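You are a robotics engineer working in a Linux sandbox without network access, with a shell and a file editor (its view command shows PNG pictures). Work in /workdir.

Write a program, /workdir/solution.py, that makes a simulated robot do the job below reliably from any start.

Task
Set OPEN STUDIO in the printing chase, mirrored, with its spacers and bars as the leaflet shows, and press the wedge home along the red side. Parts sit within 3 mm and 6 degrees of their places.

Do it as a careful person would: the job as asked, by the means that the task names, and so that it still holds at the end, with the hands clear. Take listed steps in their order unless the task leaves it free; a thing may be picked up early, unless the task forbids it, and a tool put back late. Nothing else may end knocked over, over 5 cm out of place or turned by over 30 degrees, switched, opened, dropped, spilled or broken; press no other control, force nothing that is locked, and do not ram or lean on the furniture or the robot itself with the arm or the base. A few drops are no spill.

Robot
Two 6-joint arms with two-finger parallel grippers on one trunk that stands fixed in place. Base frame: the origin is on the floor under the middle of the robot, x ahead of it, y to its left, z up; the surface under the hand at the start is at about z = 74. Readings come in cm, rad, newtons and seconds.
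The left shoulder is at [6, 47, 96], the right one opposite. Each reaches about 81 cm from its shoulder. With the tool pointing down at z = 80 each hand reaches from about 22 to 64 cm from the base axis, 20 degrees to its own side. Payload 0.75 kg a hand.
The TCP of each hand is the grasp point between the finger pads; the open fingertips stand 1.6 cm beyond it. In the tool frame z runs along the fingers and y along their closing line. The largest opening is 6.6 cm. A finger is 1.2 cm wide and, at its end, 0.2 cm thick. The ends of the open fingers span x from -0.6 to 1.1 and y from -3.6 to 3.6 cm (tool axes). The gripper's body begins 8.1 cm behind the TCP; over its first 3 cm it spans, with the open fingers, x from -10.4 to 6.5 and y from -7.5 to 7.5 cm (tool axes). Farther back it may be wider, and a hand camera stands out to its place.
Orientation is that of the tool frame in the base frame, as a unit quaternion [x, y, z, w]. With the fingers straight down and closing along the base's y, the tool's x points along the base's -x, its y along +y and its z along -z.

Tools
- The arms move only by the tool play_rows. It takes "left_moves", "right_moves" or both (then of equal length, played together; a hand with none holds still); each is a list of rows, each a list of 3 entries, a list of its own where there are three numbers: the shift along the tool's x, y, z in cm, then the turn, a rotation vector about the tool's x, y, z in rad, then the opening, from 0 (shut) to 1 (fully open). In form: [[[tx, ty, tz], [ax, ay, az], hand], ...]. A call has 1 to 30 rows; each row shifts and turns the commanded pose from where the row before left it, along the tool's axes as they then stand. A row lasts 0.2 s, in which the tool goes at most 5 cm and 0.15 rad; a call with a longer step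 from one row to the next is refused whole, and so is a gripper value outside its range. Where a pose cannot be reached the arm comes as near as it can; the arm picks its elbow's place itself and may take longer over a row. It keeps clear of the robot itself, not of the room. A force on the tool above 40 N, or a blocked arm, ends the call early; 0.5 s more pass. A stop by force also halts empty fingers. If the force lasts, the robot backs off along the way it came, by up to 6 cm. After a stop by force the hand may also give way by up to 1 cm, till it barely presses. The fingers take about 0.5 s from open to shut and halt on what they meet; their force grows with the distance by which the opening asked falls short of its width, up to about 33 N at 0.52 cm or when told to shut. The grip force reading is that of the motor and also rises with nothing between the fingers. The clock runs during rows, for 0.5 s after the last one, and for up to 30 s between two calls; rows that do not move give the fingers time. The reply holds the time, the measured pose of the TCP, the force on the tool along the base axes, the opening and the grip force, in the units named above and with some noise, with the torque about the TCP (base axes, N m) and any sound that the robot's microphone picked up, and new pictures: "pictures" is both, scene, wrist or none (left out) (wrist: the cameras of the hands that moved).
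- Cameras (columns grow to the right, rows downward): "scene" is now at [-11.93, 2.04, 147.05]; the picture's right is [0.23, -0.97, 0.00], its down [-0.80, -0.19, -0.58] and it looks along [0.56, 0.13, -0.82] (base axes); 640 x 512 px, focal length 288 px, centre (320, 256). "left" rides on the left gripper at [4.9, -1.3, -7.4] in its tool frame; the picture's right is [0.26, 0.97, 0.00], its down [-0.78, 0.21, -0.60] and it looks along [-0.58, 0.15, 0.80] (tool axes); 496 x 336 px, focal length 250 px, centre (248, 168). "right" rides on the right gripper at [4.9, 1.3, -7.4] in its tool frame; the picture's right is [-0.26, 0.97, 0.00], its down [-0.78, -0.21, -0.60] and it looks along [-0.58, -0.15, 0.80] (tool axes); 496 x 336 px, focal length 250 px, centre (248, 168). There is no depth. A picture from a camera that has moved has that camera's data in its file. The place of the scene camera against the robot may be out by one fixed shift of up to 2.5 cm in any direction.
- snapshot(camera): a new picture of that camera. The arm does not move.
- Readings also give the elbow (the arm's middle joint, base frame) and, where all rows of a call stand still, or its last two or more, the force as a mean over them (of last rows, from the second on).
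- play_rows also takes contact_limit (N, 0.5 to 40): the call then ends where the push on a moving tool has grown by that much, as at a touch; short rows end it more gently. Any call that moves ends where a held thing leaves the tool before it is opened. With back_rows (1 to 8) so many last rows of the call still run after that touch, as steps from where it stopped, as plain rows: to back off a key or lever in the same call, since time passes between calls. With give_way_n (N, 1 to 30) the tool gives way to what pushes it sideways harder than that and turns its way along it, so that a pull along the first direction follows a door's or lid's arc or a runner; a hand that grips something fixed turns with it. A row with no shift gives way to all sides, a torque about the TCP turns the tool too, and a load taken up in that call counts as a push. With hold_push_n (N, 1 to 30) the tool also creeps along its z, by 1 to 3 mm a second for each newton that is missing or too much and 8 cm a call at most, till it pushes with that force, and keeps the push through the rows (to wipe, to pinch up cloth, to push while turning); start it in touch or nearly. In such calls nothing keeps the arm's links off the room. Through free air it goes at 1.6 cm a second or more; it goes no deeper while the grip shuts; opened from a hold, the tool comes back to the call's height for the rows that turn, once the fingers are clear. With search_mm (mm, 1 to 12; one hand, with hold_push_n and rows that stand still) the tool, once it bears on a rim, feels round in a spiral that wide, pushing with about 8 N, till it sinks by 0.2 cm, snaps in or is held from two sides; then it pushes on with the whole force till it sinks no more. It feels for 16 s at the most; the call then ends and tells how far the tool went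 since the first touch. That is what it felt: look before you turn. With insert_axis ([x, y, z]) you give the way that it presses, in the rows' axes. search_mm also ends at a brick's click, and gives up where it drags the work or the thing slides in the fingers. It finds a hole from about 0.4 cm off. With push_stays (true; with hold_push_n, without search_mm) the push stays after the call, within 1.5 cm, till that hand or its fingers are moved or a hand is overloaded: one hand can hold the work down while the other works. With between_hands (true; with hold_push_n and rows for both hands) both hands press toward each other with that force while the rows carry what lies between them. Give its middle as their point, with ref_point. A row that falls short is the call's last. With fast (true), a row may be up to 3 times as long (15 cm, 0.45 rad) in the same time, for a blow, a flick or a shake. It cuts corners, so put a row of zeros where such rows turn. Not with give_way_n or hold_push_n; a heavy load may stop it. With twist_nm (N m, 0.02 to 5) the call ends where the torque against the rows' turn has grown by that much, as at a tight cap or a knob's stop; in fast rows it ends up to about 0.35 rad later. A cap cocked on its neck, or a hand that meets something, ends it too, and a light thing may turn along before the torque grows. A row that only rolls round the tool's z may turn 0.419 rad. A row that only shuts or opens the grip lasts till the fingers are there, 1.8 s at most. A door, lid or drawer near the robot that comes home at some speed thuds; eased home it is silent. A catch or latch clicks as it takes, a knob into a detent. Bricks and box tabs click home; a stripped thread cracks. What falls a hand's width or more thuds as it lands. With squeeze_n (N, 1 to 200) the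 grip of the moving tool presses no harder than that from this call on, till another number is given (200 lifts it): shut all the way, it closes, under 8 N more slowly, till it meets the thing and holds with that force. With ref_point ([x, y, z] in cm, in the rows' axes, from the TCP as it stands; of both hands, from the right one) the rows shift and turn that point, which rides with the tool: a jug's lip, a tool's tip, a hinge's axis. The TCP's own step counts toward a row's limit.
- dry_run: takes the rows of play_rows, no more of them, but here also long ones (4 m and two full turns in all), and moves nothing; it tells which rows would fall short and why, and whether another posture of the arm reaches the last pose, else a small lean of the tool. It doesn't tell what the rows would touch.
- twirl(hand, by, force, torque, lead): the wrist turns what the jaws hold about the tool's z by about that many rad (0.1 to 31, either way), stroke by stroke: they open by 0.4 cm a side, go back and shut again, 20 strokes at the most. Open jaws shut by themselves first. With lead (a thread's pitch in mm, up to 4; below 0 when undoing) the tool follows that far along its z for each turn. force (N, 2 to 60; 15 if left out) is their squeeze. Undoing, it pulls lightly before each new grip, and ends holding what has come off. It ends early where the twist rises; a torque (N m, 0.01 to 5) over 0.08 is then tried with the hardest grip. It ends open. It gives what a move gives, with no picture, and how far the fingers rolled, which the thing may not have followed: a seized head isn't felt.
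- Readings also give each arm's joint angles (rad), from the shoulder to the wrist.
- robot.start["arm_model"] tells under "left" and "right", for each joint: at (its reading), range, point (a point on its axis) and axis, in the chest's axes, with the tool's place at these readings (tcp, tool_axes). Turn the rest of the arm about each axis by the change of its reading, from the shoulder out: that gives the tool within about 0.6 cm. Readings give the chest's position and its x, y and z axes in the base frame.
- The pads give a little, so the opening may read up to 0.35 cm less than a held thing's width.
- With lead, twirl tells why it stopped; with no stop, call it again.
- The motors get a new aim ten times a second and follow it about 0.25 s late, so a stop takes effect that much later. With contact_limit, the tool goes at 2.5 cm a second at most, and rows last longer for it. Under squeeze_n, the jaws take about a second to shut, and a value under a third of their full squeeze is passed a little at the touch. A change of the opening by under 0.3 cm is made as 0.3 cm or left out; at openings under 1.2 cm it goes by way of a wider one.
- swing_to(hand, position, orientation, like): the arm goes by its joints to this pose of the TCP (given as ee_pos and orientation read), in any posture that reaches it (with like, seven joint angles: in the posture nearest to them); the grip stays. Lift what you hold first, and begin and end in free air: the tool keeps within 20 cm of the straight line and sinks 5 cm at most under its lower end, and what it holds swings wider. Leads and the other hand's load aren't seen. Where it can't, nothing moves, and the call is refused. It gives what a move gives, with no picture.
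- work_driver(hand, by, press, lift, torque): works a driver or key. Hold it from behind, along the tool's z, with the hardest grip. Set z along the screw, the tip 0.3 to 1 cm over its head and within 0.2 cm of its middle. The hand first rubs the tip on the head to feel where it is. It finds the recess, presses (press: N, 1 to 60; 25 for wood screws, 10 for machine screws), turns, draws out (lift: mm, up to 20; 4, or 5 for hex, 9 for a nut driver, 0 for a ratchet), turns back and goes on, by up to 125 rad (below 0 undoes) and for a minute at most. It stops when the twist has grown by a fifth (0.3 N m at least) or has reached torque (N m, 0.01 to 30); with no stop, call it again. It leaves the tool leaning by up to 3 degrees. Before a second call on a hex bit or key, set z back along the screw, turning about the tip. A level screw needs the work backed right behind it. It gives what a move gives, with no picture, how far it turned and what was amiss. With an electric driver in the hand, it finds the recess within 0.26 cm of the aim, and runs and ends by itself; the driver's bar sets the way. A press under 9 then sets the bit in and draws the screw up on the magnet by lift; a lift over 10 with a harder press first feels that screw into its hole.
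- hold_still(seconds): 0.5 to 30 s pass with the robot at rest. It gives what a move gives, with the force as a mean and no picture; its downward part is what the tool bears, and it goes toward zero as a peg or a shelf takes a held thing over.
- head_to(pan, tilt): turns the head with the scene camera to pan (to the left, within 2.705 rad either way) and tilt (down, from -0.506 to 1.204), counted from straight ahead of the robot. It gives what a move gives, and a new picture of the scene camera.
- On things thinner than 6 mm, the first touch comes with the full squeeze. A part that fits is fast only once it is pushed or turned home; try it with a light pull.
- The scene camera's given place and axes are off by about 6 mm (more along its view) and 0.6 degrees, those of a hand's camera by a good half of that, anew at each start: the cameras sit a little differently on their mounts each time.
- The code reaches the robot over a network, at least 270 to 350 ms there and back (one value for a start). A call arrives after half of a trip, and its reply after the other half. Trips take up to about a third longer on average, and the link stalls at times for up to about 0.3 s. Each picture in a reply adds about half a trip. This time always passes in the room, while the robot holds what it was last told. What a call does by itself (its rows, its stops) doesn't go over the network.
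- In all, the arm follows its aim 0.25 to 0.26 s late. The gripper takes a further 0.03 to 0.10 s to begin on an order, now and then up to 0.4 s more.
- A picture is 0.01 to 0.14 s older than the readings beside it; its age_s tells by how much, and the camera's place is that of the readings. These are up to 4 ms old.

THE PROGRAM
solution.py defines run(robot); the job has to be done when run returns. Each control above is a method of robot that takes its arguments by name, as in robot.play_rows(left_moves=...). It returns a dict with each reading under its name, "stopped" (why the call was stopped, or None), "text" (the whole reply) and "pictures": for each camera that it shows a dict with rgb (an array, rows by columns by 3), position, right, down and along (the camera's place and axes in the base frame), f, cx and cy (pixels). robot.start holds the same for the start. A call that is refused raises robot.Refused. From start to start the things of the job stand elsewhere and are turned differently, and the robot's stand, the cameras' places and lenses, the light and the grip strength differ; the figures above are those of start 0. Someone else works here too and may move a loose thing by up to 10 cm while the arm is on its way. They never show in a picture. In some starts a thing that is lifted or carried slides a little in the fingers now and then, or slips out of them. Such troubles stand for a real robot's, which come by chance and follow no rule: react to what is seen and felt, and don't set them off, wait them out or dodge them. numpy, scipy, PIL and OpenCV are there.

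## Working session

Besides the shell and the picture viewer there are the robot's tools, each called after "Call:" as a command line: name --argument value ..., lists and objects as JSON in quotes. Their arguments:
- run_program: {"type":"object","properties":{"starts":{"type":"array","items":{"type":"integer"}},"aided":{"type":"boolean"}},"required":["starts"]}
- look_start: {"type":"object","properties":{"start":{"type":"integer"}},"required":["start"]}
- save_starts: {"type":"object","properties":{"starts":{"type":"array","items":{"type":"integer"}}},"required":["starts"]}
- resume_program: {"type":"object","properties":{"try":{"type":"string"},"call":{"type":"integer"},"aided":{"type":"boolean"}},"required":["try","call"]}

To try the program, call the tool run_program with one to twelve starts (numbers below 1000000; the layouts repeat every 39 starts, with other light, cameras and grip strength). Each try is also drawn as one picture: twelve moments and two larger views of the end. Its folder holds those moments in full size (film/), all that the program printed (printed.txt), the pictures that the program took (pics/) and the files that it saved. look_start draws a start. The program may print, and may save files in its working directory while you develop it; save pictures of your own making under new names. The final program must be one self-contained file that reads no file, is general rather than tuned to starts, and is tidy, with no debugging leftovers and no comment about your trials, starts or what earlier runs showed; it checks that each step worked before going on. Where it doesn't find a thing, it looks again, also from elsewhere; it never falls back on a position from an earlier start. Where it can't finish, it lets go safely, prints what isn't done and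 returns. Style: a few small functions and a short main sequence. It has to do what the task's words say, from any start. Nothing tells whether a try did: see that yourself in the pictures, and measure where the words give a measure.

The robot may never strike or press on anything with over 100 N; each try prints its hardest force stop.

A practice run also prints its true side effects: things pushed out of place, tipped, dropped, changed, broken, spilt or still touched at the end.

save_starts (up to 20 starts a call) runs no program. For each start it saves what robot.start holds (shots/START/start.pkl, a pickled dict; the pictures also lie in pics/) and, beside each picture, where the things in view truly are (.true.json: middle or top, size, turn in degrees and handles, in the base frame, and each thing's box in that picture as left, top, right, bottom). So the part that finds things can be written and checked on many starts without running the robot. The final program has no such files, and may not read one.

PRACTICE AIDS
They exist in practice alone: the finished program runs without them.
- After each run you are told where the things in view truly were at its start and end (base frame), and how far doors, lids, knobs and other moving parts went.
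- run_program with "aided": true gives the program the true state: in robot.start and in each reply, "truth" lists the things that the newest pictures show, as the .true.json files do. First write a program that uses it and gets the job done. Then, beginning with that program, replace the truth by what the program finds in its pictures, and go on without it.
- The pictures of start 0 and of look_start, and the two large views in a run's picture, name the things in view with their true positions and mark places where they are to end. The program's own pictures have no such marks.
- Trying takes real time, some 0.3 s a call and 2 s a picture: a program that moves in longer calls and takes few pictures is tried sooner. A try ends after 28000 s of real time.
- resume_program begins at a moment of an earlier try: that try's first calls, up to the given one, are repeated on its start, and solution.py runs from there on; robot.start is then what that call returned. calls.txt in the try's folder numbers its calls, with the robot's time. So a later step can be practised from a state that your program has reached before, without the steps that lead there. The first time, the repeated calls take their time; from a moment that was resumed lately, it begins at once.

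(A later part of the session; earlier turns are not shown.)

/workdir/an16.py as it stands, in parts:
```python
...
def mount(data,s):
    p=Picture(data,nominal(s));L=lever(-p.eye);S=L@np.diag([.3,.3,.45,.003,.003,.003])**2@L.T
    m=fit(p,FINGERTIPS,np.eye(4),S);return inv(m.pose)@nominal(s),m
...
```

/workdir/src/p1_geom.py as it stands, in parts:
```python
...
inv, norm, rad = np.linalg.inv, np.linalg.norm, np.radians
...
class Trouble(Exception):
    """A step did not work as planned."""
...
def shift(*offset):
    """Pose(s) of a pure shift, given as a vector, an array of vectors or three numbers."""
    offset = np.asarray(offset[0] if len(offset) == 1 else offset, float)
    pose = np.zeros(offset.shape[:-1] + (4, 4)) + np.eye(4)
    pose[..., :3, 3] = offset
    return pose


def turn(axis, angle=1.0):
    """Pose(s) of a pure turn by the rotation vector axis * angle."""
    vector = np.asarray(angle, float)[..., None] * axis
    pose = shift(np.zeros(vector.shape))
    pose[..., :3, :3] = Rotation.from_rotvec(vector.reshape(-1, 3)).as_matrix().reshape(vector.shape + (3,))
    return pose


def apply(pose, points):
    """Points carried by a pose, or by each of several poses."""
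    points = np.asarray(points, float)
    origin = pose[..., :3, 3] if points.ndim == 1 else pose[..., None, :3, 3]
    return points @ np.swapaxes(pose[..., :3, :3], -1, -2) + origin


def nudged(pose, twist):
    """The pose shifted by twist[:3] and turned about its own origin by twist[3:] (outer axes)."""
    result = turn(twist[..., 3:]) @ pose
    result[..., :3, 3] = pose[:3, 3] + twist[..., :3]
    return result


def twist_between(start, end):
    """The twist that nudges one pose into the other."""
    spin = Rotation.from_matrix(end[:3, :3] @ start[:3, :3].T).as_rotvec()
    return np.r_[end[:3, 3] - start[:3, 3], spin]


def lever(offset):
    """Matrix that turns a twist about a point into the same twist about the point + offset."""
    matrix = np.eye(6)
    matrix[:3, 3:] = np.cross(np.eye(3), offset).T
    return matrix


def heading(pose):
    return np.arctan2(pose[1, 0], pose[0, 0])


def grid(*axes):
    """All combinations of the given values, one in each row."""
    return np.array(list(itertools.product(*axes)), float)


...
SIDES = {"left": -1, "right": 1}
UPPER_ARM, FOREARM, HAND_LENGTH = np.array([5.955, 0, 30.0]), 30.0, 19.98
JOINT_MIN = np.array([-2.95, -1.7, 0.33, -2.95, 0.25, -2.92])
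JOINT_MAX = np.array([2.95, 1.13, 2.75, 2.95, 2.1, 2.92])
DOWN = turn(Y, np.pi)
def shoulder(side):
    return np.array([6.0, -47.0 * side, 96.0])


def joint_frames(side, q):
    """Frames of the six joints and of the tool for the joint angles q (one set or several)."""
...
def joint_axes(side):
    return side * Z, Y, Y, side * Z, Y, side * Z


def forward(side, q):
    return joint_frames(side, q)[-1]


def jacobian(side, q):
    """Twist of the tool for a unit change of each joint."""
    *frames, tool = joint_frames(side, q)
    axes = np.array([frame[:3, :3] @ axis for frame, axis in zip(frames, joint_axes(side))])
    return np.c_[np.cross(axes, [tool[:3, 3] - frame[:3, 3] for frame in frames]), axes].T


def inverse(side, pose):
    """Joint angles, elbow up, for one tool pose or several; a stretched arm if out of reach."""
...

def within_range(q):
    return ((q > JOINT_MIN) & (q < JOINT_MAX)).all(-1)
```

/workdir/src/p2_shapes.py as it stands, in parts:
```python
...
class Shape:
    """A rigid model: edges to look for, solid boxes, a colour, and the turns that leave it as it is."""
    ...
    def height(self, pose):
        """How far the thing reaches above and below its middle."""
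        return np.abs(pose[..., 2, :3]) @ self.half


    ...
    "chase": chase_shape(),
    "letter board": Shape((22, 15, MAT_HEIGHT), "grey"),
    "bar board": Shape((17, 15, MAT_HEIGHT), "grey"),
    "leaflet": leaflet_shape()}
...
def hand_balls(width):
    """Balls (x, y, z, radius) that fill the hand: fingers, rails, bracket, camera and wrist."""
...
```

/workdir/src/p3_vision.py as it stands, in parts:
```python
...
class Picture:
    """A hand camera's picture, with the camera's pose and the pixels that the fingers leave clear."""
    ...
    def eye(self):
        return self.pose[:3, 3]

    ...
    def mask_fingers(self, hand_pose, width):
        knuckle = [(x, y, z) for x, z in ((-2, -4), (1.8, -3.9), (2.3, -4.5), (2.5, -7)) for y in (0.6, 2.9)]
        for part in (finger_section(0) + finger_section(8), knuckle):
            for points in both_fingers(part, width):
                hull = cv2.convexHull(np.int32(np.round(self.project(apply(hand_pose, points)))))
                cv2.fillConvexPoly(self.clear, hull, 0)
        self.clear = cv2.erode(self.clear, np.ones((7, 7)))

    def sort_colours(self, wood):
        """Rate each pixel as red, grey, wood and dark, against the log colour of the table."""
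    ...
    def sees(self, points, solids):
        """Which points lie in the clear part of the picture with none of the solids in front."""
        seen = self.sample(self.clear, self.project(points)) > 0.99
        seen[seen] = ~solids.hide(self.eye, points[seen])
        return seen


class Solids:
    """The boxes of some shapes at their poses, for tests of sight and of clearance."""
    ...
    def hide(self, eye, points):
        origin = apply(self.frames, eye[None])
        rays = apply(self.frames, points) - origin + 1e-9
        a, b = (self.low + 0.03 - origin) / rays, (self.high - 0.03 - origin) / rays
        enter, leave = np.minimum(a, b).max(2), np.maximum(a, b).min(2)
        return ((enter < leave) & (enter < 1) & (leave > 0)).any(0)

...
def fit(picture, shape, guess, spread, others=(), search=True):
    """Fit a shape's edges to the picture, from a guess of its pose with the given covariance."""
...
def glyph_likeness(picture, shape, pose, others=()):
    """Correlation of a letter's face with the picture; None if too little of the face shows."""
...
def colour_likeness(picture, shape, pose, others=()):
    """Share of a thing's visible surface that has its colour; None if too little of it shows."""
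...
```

View /workdir/v/a.png

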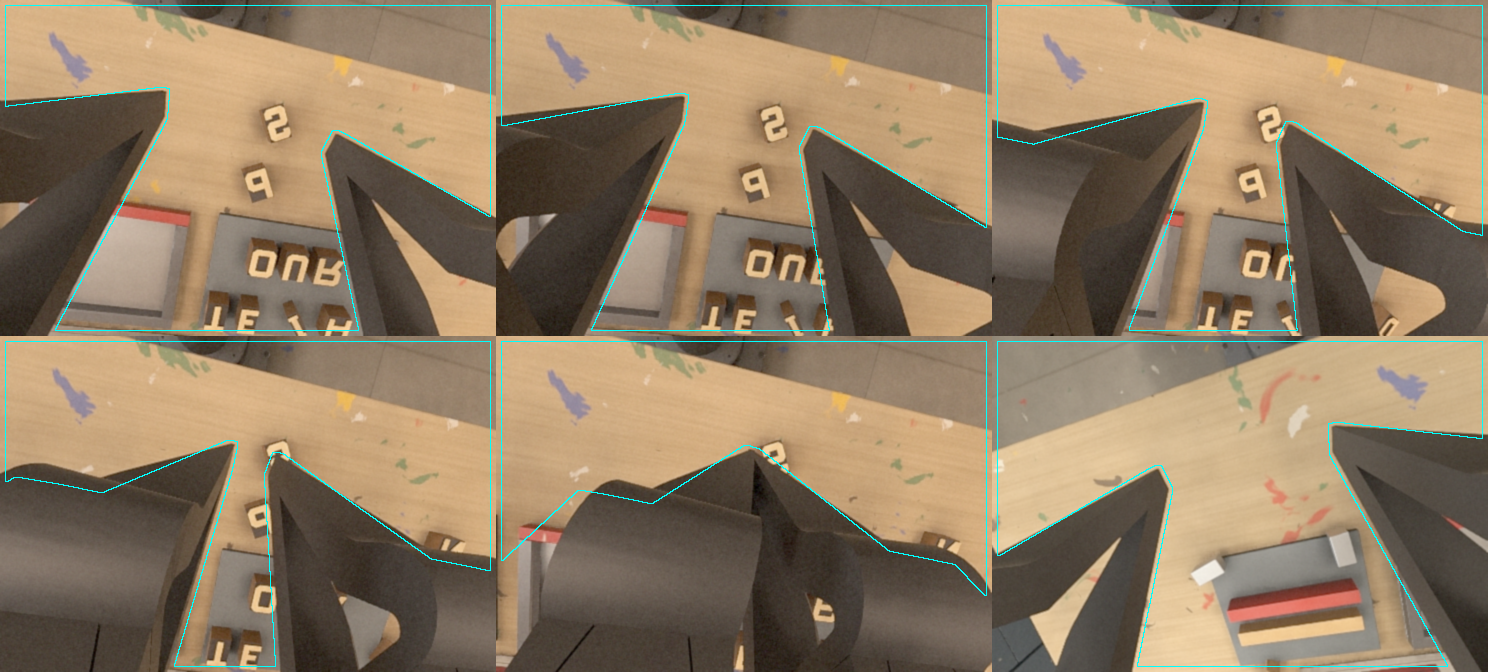

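```bash
cd /workdir && df -h . | tail -1 && sed -i 's/((-2, -4), (1.8, -3.9), (2.3, -4.5), (2.5, -7))/((-2, -4), (2.0, -3.8), (2.4, -4.4), (2.7, -7))/' src/p3_vision.py && cat >> src/p3_vision.py <<'E'


def belief(picture, shape, match, others):
    """How well a match is borne out by the edges, the glyph and the colour together, from 0 to 1."""
    if match.count < 12:
        return 0.0
    likeness = None if shape.glyph is None else glyph_likeness(picture, shape, match.pose, others)
    if likeness is not None:
        return min(match.score + 0.1, 2 * likeness - 0.85)
    colour = colour_likeness(picture, shape, match.pose, others)
    return match.score * (1 if colour is None else min(1, colour / 0.55))


# ---------------------------------------------------------------- spotting things anywhere in a picture

def top_views(picture, layer, centre, reach, cell, angles):
    """A level square round the centre as seen from above, turned by each angle, with its frame."""
    size = int(2 * reach / cell)
    camera = np.array([[picture.focal, 0, picture.centre[0]], [0, picture.focal, picture.centre[1]], Z])
    for angle in angles:
        frame = shift(centre) @ turn(Z, angle) @ shift(-reach, -reach, 0)
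        warp = camera @ (inv(picture.pose) @ frame)[:3, [0, 1, 3]] * (cell, cell, 1)
        yield frame, cv2.warpPerspective(layer, warp, (size, size), flags=cv2.INTER_LINEAR | cv2.WARP_INVERSE_MAP)


def peaks(rating, least, count=12):
    rows, columns = np.nonzero((rating > least) & (rating == cv2.dilate(rating, np.ones((5, 5)))))
    best = np.argsort(-rating[rows, columns])[:count]
    return zip(rating[rows, columns][best], np.c_[columns, rows][best])


def best_apart(spots, apart, count):
    """The best of the spots (rating, kind, pose), no two of them close together."""
    kept = []
    for spot in sorted(spots, key=lambda spot: -spot[0]):
        if len(kept) < count and all(norm(spot[2][:2, 3] - other[2][:2, 3]) > apart for other in kept):
            kept.append(spot)
    return kept


def spot_letters(picture, centre, reach):
    """Likely upright letters, by the correlation of their faces with top views."""
    spots, layer = [], np.dstack([picture.image[..., 0], picture.colours["dark"] * picture.clear, picture.clear])
    level = (*centre[:2], TABLE + MAT_HEIGHT / 2 + 2 * FACE)
    for frame, view in top_views(picture, layer, level, reach, PIXEL, rad(np.arange(0, 180, 10))):
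        dark, clear = (cv2.blur(view[..., k], (15, 21), anchor=(0, 0)) for k in (1, 2))
        shades, gate = view[..., 0].copy(), (dark > 0.08) & (dark < 0.8) & (clear > 0.85)
        for kind in LETTER_WIDTH:
            glyph = SHAPES[kind].glyph
            for flip in range(2 // len(SHAPES[kind].alike)):
                rating = cv2.matchTemplate(shades, np.rot90(glyph, 2 * flip).copy(), cv2.TM_CCOEFF_NORMED)
                for value, cell in peaks(rating * gate[:len(rating), :rating.shape[1]], 0.5):
                    middle = (cell + (np.array(glyph.shape[::-1]) - 1) / 2) * PIXEL
                    spots.append((value, kind, frame @ shift(*middle, -FACE) @ turn(Z, np.pi * flip)))
    return best_apart(spots, 1.8, 18)


def spot_boxes(picture, kind, rest, centre, reach):
    """Likely places of a box-like thing that rests in a given way, by the outline and colour of its top."""
    shape, spots = SHAPES[kind], []
    half = np.abs(rest[:3, :3]) @ shape.half
    cell = max(0.17, half[:2].max() / 24)
    a, b = np.round(half[:2] / cell).astype(int)
    level = (*centre[:2], TABLE + 2 * half[2] + (MAT_HEIGHT / 2 if shape.radius < 8 else 0))
    layer = np.dstack([picture.log, picture.colours[shape.colour] * picture.clear])
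    layer = cv2.GaussianBlur(layer, (0, 0), max(0.3, 0.35 * cell * picture.focal / norm(picture.eye - level)))
    for frame, view in top_views(picture, layer, level, reach, cell, rad(np.arange(0, 180, 5 if a + b > 24 else 10))):
        across, along = (np.tanh(norm(cv2.Sobel(view, -1, k, 1 - k)[..., :3], axis=2) / 0.9) for k in (0, 1))
        long_side = cv2.dilate(cv2.blur(across, (2 * a - 1, 1)), np.ones((3, 1)))
        short_side = cv2.dilate(cv2.blur(along, (1, 2 * b - 1)), np.ones((1, 3)))
        outline = (np.roll(long_side, b, 0) * np.roll(long_side, -b, 0)
                   * np.roll(short_side, a, 1) * np.roll(short_side, -a, 1))
        filling = cv2.blur(view[..., 3], (2 * a - 1, 2 * b - 1))
        rough = cv2.blur(across + along, (2 * a - 5, max(2 * b - 5, 1)))
        rating = np.maximum(outline, 0) ** 0.25 * np.minimum(filling / 0.7, 1) - 0.4 * rough
        rating = cv2.GaussianBlur(np.float32(rating), (0, 0), 0.8)
        spots += [(value, kind, frame @ shift(*(spot * cell), -half[2]) @ rest) for value, spot in peaks(rating, 0.15)]
    return best_apart(spots, 1.0, 3 if shape.radius > 8 else 7)


def spotting_spread(picture, shape, pose):
    """Covariance of a pose that comes from a top view: sure across the line of sight only."""
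    sight, spread = pose[:3, 3] - picture.eye, np.zeros((6, 6))
    spread[:3, :3] = np.eye(3) * (0.15 + 0.02 * shape.radius) ** 2 + np.outer(sight, sight) * 0.03 ** 2
    angles = np.minimum(0.5 / np.maximum(np.roll(shape.half, 1), np.roll(shape.half, 2)), 0.2)
    squeeze = np.diag([1, 1, 0.6]) @ pose[:3, :3] * angles
    spread[3:, 3:] = squeeze @ squeeze.T
    return spread


def readings(kind, pose):
    """The kinds and poses that a thing could be mistaken for."""
    shape = SHAPES[kind]
    if shape.glyph is not None and pose[2, 2] > 0.7:
        return [(other, pose @ flip) for other in LETTER_WIDTH
                for flip in (UPRIGHT, HALF_TURN)[:2 // len(SHAPES[other].alike)]]
    if kind == "spacer":
        return [(kind, pose), (kind, pose @ turn(Y, np.pi / 2))]
    if kind == "wedge" and abs(pose[2, 2]) > 0.7:
        return [(kind, pose), (kind, pose @ turn(X, np.pi))]
    if kind in ("chase", "wedge") or shape.glyph is not None:
        return [(kind, pose), (kind, pose @ turn(np.eye(3)[np.abs(pose[2, :3]).argmax()], np.pi))]
    return [(kind, pose)]


def recognise(picture, kind, pose, others, search=True):
    """Fit the likeliest readings of a spot; gives the belief, kind and match of the best one."""
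    shape, results = SHAPES[kind], []
    spread = spotting_spread(picture, shape, pose)
    if search:
        pose = fit(picture, shape, pose, spread, others).pose
    choices = readings(kind, pose)
    if len(choices) > 2:
        choices.sort(key=lambda choice: -(glyph_likeness(picture, SHAPES[choice[0]], choice[1], others) or 0))
    for kind, pose in choices[:3]:
        match = fit(picture, SHAPES[kind], pose, spread, others, search=False)
        results.append((belief(picture, SHAPES[kind], match, others), kind, match))
    return max(results, key=lambda result: result[0])
E
cat > src/p4_world.py <<'E'


# ---------------------------------------------------------------- the world: arm errors and things in one filter

STOCK = dict.fromkeys(SHAPES, 1) | {"O": 2, "spacer": 2, "bar": 2}
FLAT_KINDS = ("chase", "letter board", "bar board", "leaflet")
ARM_ERRORS = np.repeat([0.045, 0.01, 0.6, 0.01, 0.3, 0.012, 0.12, 0.005], [6, 4, 3, 3, 3, 3, 3, 3])
SLID = np.array([0.3, 0.3, 0.002, 0.0002, 0.0002, 0.05])    # deviations of a thing that was pushed on its base
TUMBLED = np.array([0.4, 0.4, 0.3, 0.15, 0.15, 0.15])       # and of one that may have tipped as well


class Thing:
    def __init__(self, kind, pose, slot):
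        self.kind, self.shape, self.pose, self.slot = kind, SHAPES[kind], pose, slot
        self.cells = slice(56 + 6 * slot, 62 + 6 * slot)
        self.flat = kind in FLAT_KINDS      # known to lie flat on what is under it
        self.seen = -1                      # number of the last picture that showed it
        self.misses = 0                     # pictures since then that should have shown it
        self.nearest = 99                   # range of the closest picture that told what it is
        self.held = self.placed = False

    @property
    def position(self):
        return self.pose[:3, 3]


class World:
    """A Kalman filter over the errors of both arms (28 numbers each) and the poses of all things."""

    def __init__(self):
        self.errors, self.things, self.count = np.zeros(56), [], 0
        self.covariance = np.diag(np.r_[ARM_ERRORS, ARM_ERRORS, np.zeros(6 * sum(STOCK.values()))] ** 2)

    def all(self, kind):
        return [thing for thing in self.things if thing.kind == kind]

    def placed(self, *without):
        return [(thing.shape, thing.pose) for thing in self.things if thing not in without]

    def add(self, kind, pose, deviations):
        slot = min(set(range(len(self.things) + 1)) - {thing.slot for thing in self.things})
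        self.things.append(Thing(kind, pose, slot))
        self.reset(self.things[-1], pose, deviations)
        return self.things[-1]

    def reset(self, thing, pose, deviations):
        thing.pose, thing.flat, thing.misses = pose, thing.kind in FLAT_KINDS, 0
        self.covariance[thing.cells] = self.covariance[:, thing.cells] = 0
        self.loosen(thing, deviations)

    def loosen(self, thing, deviations):
        self.covariance[thing.cells, thing.cells] += np.diag(np.square(deviations))

    def correct(self, slopes, residual, noise):
        gain = self.covariance @ slopes.T @ inv(slopes @ self.covariance @ slopes.T + noise)
        keep, step = np.eye(len(gain)) - gain @ slopes, gain @ residual
        self.covariance = keep @ self.covariance @ keep.T + gain @ noise @ gain.T
        self.errors += step[:56]
        for thing in self.things:
            thing.pose = nudged(thing.pose, step[thing.cells])

    def drift(self, hand, travel):
        """Let the part of an arm's error that no model explains change with the joints' travel."""
        cells, kept = slice(hand.cells.stop - 6, hand.cells.stop), np.exp(-travel - 0.01)
        self.errors[cells] *= kept
        self.covariance[cells] *= kept
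        self.covariance[:, cells] *= kept
        self.covariance[cells, cells] += np.diag(ARM_ERRORS[-6:] ** 2) * (1 - kept ** 2)

    def view_slopes(self, hand, thing):
        """How a thing's pose, as the hand's camera sees it, depends on the state; and its covariance."""
        slopes = np.zeros((6, len(self.covariance)))
        slopes[:, thing.cells] = np.eye(6)
        slopes[:, hand.cells] = -lever(thing.position - hand.pose[:3, 3]) @ hand.error_slopes()
        return slopes, slopes @ self.covariance @ slopes.T + 1e-9 * np.eye(6)

    def absorb(self, hand, picture, thing, match):
        """Take a match into the filter.  A thing that is not where it was has been moved."""
        slopes, spread = self.view_slopes(hand, thing)
        noise = inv(match.weight + np.diag([0.1, 0.1, 0.1, 1, 1, 1]))
        pose = min(match.pose @ thing.shape.alike, key=lambda pose: norm(twist_between(thing.pose, pose)[3:]))
        residual = twist_between(thing.pose, pose) + noise @ match.pull
        surprise = residual @ inv(spread + noise) @ residual
        if surprise > 30:
            sliding = np.diag((np.abs(residual) * (SLID > 0.01)) ** 2)
            thing.flat &= thing.kind in FLAT_KINDS or residual @ inv(spread + noise + sliding) @ residual < 30
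            self.loosen(thing, np.abs(residual) * (SLID > 0.01) if thing.flat else np.abs(residual) + TUMBLED)
        note("absorb", thing, match, surprise)
        self.correct(slopes, residual, noise)
        thing.seen, thing.misses = self.count, 0
        self.flatten(thing)
        picture.pose = hand.pose @ hand.mount

    def ground(self, position):
        """Height of what a part at this position would lie on."""
        for thing in self.things:
            inside = np.abs(apply(inv(thing.pose), position)[:2])
            if thing.kind == "chase" and (inside < INNER).all():
                return thing.position[2] + FLOOR
            if thing.kind.endswith("board") and (inside < thing.shape.half[:2]).all():
                return TABLE + MAT_HEIGHT
        return TABLE

    def flatten(self, thing):
        """Once a thing is clearly lying flat, hold its height and tilt to that."""
        level = levelled(thing.pose)
        level[2, 3] = self.ground(thing.position) + thing.shape.height(level)
        residual, slopes = twist_between(thing.pose, level)[2:5], np.eye(len(self.covariance))[thing.cells][2:5]
        spread = slopes @ self.covariance @ slopes.T + np.diag([0.06, 0.006, 0.006]) ** 2
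        if not thing.flat and (spread.diagonal() < (0.06, 0.003, 0.003)).all() and residual @ inv(spread) @ residual < 12:
            self.correct(slopes, residual, np.diag([0.03, 0.002, 0.002]) ** 2)
            thing.flat = True

    def track(self, hand, picture, thing):
        """Look for a known thing where it should be, then a little farther round."""
        others, distance = self.placed(thing), norm(thing.position - picture.eye)
        in_view = picture.sees(apply(thing.pose, thing.shape.corners * 0.9), Solids(others)).mean()
        if thing.shape.radius < 4 and (in_view < 0.3 or distance > 42):
            return
        spread = self.view_slopes(hand, thing)[1]
        blur = np.sqrt(spread.diagonal() @ np.repeat([1, thing.shape.radius ** 2], 3)) * picture.focal / distance
        match = fit(picture, thing.shape, thing.pose, spread, others, search=blur > 3)
        rating = belief(picture, thing.shape, match, others)
        if rating < 0.7 and in_view > 0.45 and thing.kind != "leaflet":
            deviations = SLID * 1.5 if thing.flat else TUMBLED
            second = fit(picture, thing.shape, thing.pose, spread + np.diag(deviations ** 2), others)
            if (better := belief(picture, thing.shape, second, others)) > max(rating + 0.12, 0.6):
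                match, rating = second, better
        note("track", thing, match, rating, in_view)
        if rating > 0.55:
            self.absorb(hand, picture, thing, match)
        elif in_view > 0.8 and distance < 32:
            thing.misses += 1

    def observe(self, hand, picture):
        self.count += 1
        for thing in sorted(self.things, key=lambda thing: (thing.kind == "leaflet", -thing.shape.radius)):
            if not thing.held:
                self.track(hand, picture, thing)

    def discover(self, hand, picture, spots):
        """Check spots against the picture, and take in the things that they turn out to be."""
        found = []
        for _, kind, pose in spots:
            if not self.taken(kind, pose):
                found.append((*recognise(picture, kind, pose, self.placed_seen()), picture.pose))
        for rating, kind, match, camera in sorted(found, key=lambda result: -result[0]):
            match.pose = picture.pose @ inv(camera) @ match.pose
            note("found", kind, match, rating)
            if rating > 0.68 and in_plain_view(picture, SHAPES[kind], match) and not self.taken(kind, match.pose):
                self.adopt(hand, picture, kind, match)

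    def placed_seen(self):
        return [(thing.shape, thing.pose) for thing in self.things if not thing.misses]

    def taken(self, kind, pose):
        """Whether a thing of this kind at this pose would stick in one that the picture has shown."""
        shape = SHAPES[kind]
        core = apply(pose, grid(*[(-0.6, 0, 0.6)] * 3) * shape.half)
        for thing in self.things:
            if (thing.seen == self.count or thing.held or thing.kind == "leaflet") and thing.kind not in FLAT_KINDS[:3 * (kind not in FLAT_KINDS)]:
                if (Solids([(thing.shape, thing.pose)]).distance(core) < 0.05).mean() > 0.1:
                    return True
        return False

    def adopt(self, hand, picture, kind, match):
        """A find is a known thing seen anew, a known thing that was moved, or a new one."""
        pose = match.pose
        if kind in FLAT_KINDS:
            pose = shift(*pose[:2, 3], TABLE + SHAPES[kind].half[2]) @ turn(Z, heading(pose))
        deviations = SLID * 15 if kind in FLAT_KINDS else TUMBLED * 3
        unseen = [thing for thing in self.all(kind) if thing.seen < self.count and not thing.held]
        thing = min(unseen, key=lambda thing: norm(thing.position - pose[:3, 3]) - 20 * thing.misses, default=None)
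        near = thing and norm(thing.position - pose[:3, 3]) < (5 if kind in FLAT_KINDS else 1.5)
        if not near and len(self.all(kind)) < STOCK[kind] and not (thing and thing.misses):
            thing = self.add(kind, pose, deviations)
        elif thing is None:
            return
        elif not (near and kind in FLAT_KINDS):
            self.reset(thing, pose, deviations)
        self.absorb(hand, picture, thing, match)


def levelled(pose):
    """The pose turned by the least angle that stands one of its axes upright."""
    axis = pose[:3, np.abs(pose[2, :3]).argmax()]
    spin = np.cross(axis * np.sign(axis[2]), Z)
    return nudged(pose, np.r_[0, 0, 0, spin * np.arcsin(min(norm(spin), 1)) / (norm(spin) + 1e-12)])


def in_plain_view(picture, shape, match):
    """Whether a find lies on the table and enough of it shows to tell what it is."""
    foot = match.pose[2, 3] - shape.height(match.pose) - TABLE
    shown = picture.sees(apply(match.pose, grid(*[(-0.9, 0, 0.9)] * 3) * shape.half), Solids([])).mean()
    return shown > 0.7 and (shape.radius > 8 or -1 < foot < 3.5)
E
cat > src/p5_hand.py <<'E'


# ---------------------------------------------------------------- a hand: soft joints, a camera and a gripper

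LAG_MIDDLE = rad([0, -0.45, 0.4, 0, -0.15, 0])          # command less reading of each joint at rest
LAG_PLAY = rad([0.25, 0.72, 0.35, 0.1, 0.12, 0.3])      # and how much more it is in the way that it moved
ROBOT_BODY = Shape((1, 1, 1), "dark", boxes=[((-30, -70, 0), (18.5, 70, 84.7)), ((-9, 35, 0), (13.5, 59, 103)),
                                             ((-9, -59, 0), (13.5, -35, 103))])


class Hand:
    def __init__(self, robot, world, name):
        self.robot, self.world, self.name, self.side = robot, world, name, SIDES[name]
        self.cells = slice(0, 28) if name == "left" else slice(28, 56)
        self.read(robot.start)
        self.command, self.last_view, self.opening = self.q, self.q, OPENING
        self.lag = np.array([LAG_MIDDLE - LAG_PLAY, LAG_MIDDLE + LAG_PLAY])
        self.mounts, self.wood = [], None
        self.mount = (shift(4.85, 1.285 * self.side, -7.385) @ turn(Z, rad(-165.18 * self.side))
                      @ turn(Y, rad(36.63)) @ turn(Z, -np.pi / 2))
        self.nominal_mount = self.mount
        self.held = self.grasp = None       # the thing in the fingers and its pose in the hand's frame

    def read(self, reply):
        self.q, self.width = np.delete(reply[self.name + "_joint angles"], 2), reply[self.name + "_width"]
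        self.reply = reply

    # The true pose differs from the read one by joint offsets, sag, and twists at the base and the tool.

    def error_frames(self):
        errors = self.world.errors[self.cells]
        base = nudged(shift(shoulder(self.side)), errors[10:16]) @ shift(-shoulder(self.side))
        return base, nudged(np.eye(4), errors[16:22] + errors[22:])

    def loads(self, q):
        frames = joint_frames(self.side, q)
        moments = [np.cross(frames[j][..., :3, :3] @ joint_axes(self.side)[j],
                            frames[-1][..., :3, 3] - frames[j][..., :3, 3])[..., 2] for j in range(1, 5)]
        return np.stack(moments, -1) / 50

    def joint_errors(self, q):
        errors = self.world.errors[self.cells]
        return errors[:6] + (self.loads(q) * errors[6:10]) @ np.eye(6)[1:5]

    def pose_at(self, q):
        base, tool = self.error_frames()
        return base @ forward(self.side, q + self.joint_errors(q)) @ tool

    def joints_for(self, pose):
        base, tool = self.error_frames()
        q = inverse(self.side, inv(base) @ pose @ inv(tool))
        return q - self.joint_errors(q - self.joint_errors(q))

    def error_slopes(self):
        pose, joints = self.pose, jacobian(self.side, self.q + self.joint_errors(self.q))
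        axes = np.kron(np.eye(2), pose[:3, :3])
        return np.c_[joints, joints[:, 1:5] * self.loads(self.q), lever(pose[:3, 3] - shoulder(self.side)), axes, axes]

    @property
    def pose(self):
        return self.pose_at(self.q)

    def reaches(self, poses):
        return within_range(self.joints_for(poses))

    # Moving

    def play(self, commands, **options):
        """Send joint commands as rows of tool steps; False if the robot ended the call early."""
        poses = forward(self.side, np.vstack([self.command, commands]))
        steps = [twist_between(np.eye(4), inv(a) @ b) for a, b in zip(poses, poses[1:])]
        rows = [[step[:3].tolist(), step[3:].tolist(), self.opening / OPENING] for step in steps]
        for first in range(0, len(rows), 30):
            self.read(self.robot.play_rows(**{self.name + "_moves": rows[first:first + 30]}, **options))
            cut_short = self.reply["stopped"] or any("out of reach" in key for key in self.reply)
            self.command = self.q + self.lag.mean(0) if cut_short else commands[-1]
            if self.held:
                self.held.pose = self.pose @ self.grasp
            if cut_short:
                note("cut short", self.reply["text"][:300])
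                return False
        return True

    def drive(self, path, learn=True, **options):
        """Take the joints through a path, commanding ahead by their lag and learning from the miss."""
        ways = np.sign(np.round(np.diff(np.vstack([self.q, path]), axis=0), 6))
        leads = self.lag.mean(0) + ways * (self.lag[1] - self.lag[0]) / 2
        commands = np.vstack([self.q + leads[0], path + leads])
        gap = int(np.abs(commands[0] - self.command).sum() / 0.07) + 1
        if not self.play(np.vstack([np.linspace(self.command, commands[0], gap + 1)[1:], commands[1:]]), **options):
            raise Trouble(f"the {self.name} arm was stopped: {self.reply['stopped'] or 'out of reach'}")
        if learn:
            miss = np.clip(path[-1] - self.q, -0.012, 0.012) * np.abs(ways[-1])
            middle = self.lag.mean(0) + 0.45 * miss
            play = 0.9 * ((self.lag[1] - self.lag[0]) / 2 + 0.1 * ways[-1] * miss) + 0.1 * LAG_PLAY
            self.lag = np.array([middle - play, middle + play])

    def line(self, target, stride=0.7, **options):
        """Move the hand straight to a nearby pose."""
        start = self.pose
        twist = twist_between(start, target)
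        count = int(max(norm(twist[:3]) / stride, norm(twist[3:]) / 0.05)) + 1
        path = self.joints_for(nudged(start, np.linspace(0, 1, count + 1)[1:, None] * twist))
        if not within_range(path, 0.1).all():
            raise Trouble(f"the {self.name} arm cannot reach along its way")
        self.drive(path, **options)

    def settle(self, target, tolerance=0.1, tries=4):
        """Trim the pose with as few joints as will do, since each one that moves adds its own scatter."""
        scale = np.array([1, 1, 1, 5, 5, 5])
        for _ in range(tries):
            error = twist_between(self.pose, target) * scale
            if norm(error[:3]) < tolerance and norm(error[3:]) < 2 * tolerance:
                break
            slopes = self.error_slopes()[:, :6] * scale[:, None] * grid(*[(0, 1)] * 6)[1:, None]
            steps = np.linalg.pinv(slopes) @ error
            costs = norm((slopes @ steps[..., None])[..., 0] - error, axis=1) ** 2 + (slopes ** 2).sum((1, 2)) * 4e-6
            self.drive(self.q + steps[costs.argmin()][None])
        return norm(twist_between(self.pose, target)[:3])

    def set_opening(self, opening):
        self.opening = float(np.clip(opening, 0, OPENING))
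        self.play(np.array([self.command] * 2))

    # Keeping clear

    def balls(self, width, load=None):
        """The hand's balls, with points on the edges of a load (shape, pose in the hand)."""
        if load is None:
            return hand_balls(width)
        shape, grasp = load
        points = grid(*[np.linspace(-half, half, int(half * 1.6) + 2) for half in shape.half])
        return np.vstack([hand_balls(width), np.c_[apply(grasp, points), np.zeros(len(points))]])

    def clearance(self, poses, balls, without=()):
        """Least gap to the things, the table and the robot at each of the poses; the body counts as wider."""
        points = apply(poses, balls[:, :3])
        low, high = points.min((0, 1)) - 6, points.max((0, 1)) + 6
        near = [(shape, pose) for shape, pose in self.world.placed(self.held, *without)
                if ((pose[:3, 3] + shape.radius > low) & (pose[:3, 3] - shape.radius < high)).all()]
        gaps = Solids(near + [(ROBOT_BODY, UPRIGHT)]).distance(points.reshape(-1, 3)).reshape(points.shape[:2])
        return (np.minimum(gaps, points[..., 2] - TABLE) - balls[:, 3] - 0.3 * (balls[:, 3] > 0)).min(1)

    def joint_path(self, stations, stride):
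        path = []
        for a, b in zip(stations, stations[1:]):
            travel = norm(np.diff(forward(self.side, np.linspace(a, b, 5))[:, :3, 3], axis=0), axis=1).max() * 4
            path += list(np.linspace(a, b, int(max(travel / stride, np.abs(b - a).sum() / 0.13)) + 2)[1:])
        return np.array(path)

    def travel(self, target, **options):
        """Go to a pose by a way that is clear, staying as low as the things on the table allow."""
        balls = self.balls(self.width, self.held and (self.held.shape, self.grasp))
        ends, goal = np.array([self.pose, target]), self.joints_for(target)
        margins = np.minimum(self.clearance(ends, balls) - 0.15, 1.0)
        detours = grid((0, -4, -9, -15), (0, -6, 6), (0, 1.5, 3.5, 7, 12))
        for detour in sorted(detours, key=lambda detour: norm(detour * (1.5, 1.6, 1))):
            stations = [self.q, *self.joints_for(shift(detour) @ ends)[:2 * detour.any()], goal]
            if not within_range(np.array(stations), 0.1).all():
                continue
            path = self.joint_path(stations, 2.2 if self.held else 3.2)
            poses = self.pose_at(path)
            needed = np.minimum(margins + 0.25 * norm(poses[:, None, :3, 3] - ends[:, :3, 3], axis=2), 1).min(1)
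            if (self.clearance(poses, balls) > needed).all():
                return self.drive(path, **options)
        raise Trouble(f"the {self.name} arm finds no clear way")

    def park(self):
        target = shift(29, -41 * self.side, 98) @ DOWN
        if norm(self.pose[:3, 3] - target[:3, 3]) > 4:
            self.travel(target)

    # Seeing

    def calibrate(self, data):
        """Find where the camera sits from the open fingertips in its picture, and the table's colour."""
        picture, about_eye = Picture(data, self.nominal_mount), lever(-self.nominal_mount[:3, 3])
        spread = about_eye @ np.diag([0.3, 0.3, 0.45, 0.003, 0.003, 0.003]) ** 2 @ about_eye.T
        match = fit(picture, FINGERTIPS, UPRIGHT, spread)
        if match.score > 0.8:
            self.mounts.append(twist_between(self.nominal_mount, inv(match.pose) @ self.nominal_mount))
            self.mount = nudged(self.nominal_mount, np.median(self.mounts, 0))
        if self.wood is None:
            red, green, blue = np.moveaxis(picture.log, -1, 0)
            warm = (red - blue > 0.3) & (red - green < 0.45) & (red > np.median(red))
            self.wood = np.median(picture.log[warm], 0) if warm.mean() > 0.05 else None

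    def see(self):
        """Take a picture and bring the known things up to date with it."""
        self.read(self.robot.play_rows(**{self.name + "_moves": [[[0, 0, 0], [0, 0, 0], self.opening / OPENING]]},
                                       pictures="wrist"))
        data = self.reply["pictures"][self.name]
        return self.study(data)

    def study(self, data):
        if self.width > OPENING - 0.1 and len(self.mounts) < 3:
            self.calibrate(data)
        self.world.drift(self, norm(self.q - self.last_view))
        self.last_view, picture = self.q, Picture(data, self.pose @ self.mount)
        picture.mask_fingers(self.pose, self.width)
        picture.sort_colours(np.log([200, 160, 110]) if self.wood is None else self.wood)
        self.world.observe(self, picture)
        return picture

    def aim(self, point, distance, bearing):
        """A clear pose from which the camera sees a point, as nearly from the given direction as it can."""
        outward = np.cross(point - shoulder(self.side), Z)
        outward /= norm(outward)
        yaw, lean, roll = rad(grid(range(0, 360, 20), (-15, 0, 15, 30, 45), (-20, 0, 20))).T
        poses = turn(outward, lean) @ turn(np.cross(outward, Z), roll) @ turn(Z, yaw) @ DOWN
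        sights = (poses @ self.mount)[:, :3, :3] @ (0, -0.22, 0.975)
        poses[:, :3, 3] = point - distance * sights - apply(poses, self.mount[:3, 3])
        joints, balls, solids = self.joints_for(poses), hand_balls(OPENING), Solids(
            [(thing.shape, thing.pose) for thing in self.world.all("leaflet")])
        costs = norm(sights + bearing / norm(bearing), axis=1) + 0.08 * norm(joints - self.q, axis=1)
        for k in np.argsort(costs):
            if (within_range(joints[k]) and self.clearance(poses[k][None], balls)[0] > 2
                    and not solids.hide(point - distance * sights[k], point[None])[0]):
                return poses[k]
        return None
E
python3 - <<'E'
s=open('/workdir/src/p1_geom.py').read()
s=s.replace("""def within_range(q):
    return ((q > JOINT_MIN) & (q < JOINT_MAX)).all(-1)""","""def within_range(q, slack=0.0):
    return ((q > JOINT_MIN - slack) & (q < JOINT_MAX + slack)).all(-1)""")
s=s.replace("[-2.95, -1.7, 0.33, -2.95, 0.25, -2.92]","[-2.9, -1.6, 0.55, -2.9, 0.3, -2.88]").replace("[2.95, 1.13, 2.75, 2.95, 2.1, 2.92]","[2.9, 1.08, 2.7, 2.9, 2.05, 2.88]")
open('/workdir/src/p1_geom.py','w').write(s)
E
```

```text
/dev/vda        252G  1.8G   80G   3% /
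```

```bash
cd /workdir; ls; ls src
```

```text
an1.py
an10.py
an11.py
an12.py
an13.py
an14.py
an15.py
an16.py
an2.py
an3.py
an4.py
an5.py
an6.py
an7.py
an8.py
an9.py
camerr.py
e2.py
e3.py
e4.py
e5.py
e6.py
finger.pkl
finger2.pkl
kin0.py
mont.py
montage.py
o1.txt
o2.txt
pics
runs
shots
solution.py
src
start0
tab.py
v
vis0.py
xlib.py
p1_geom.py
p2_shapes.py
p3_vision.py
p4_world.py
p5_hand.py
```

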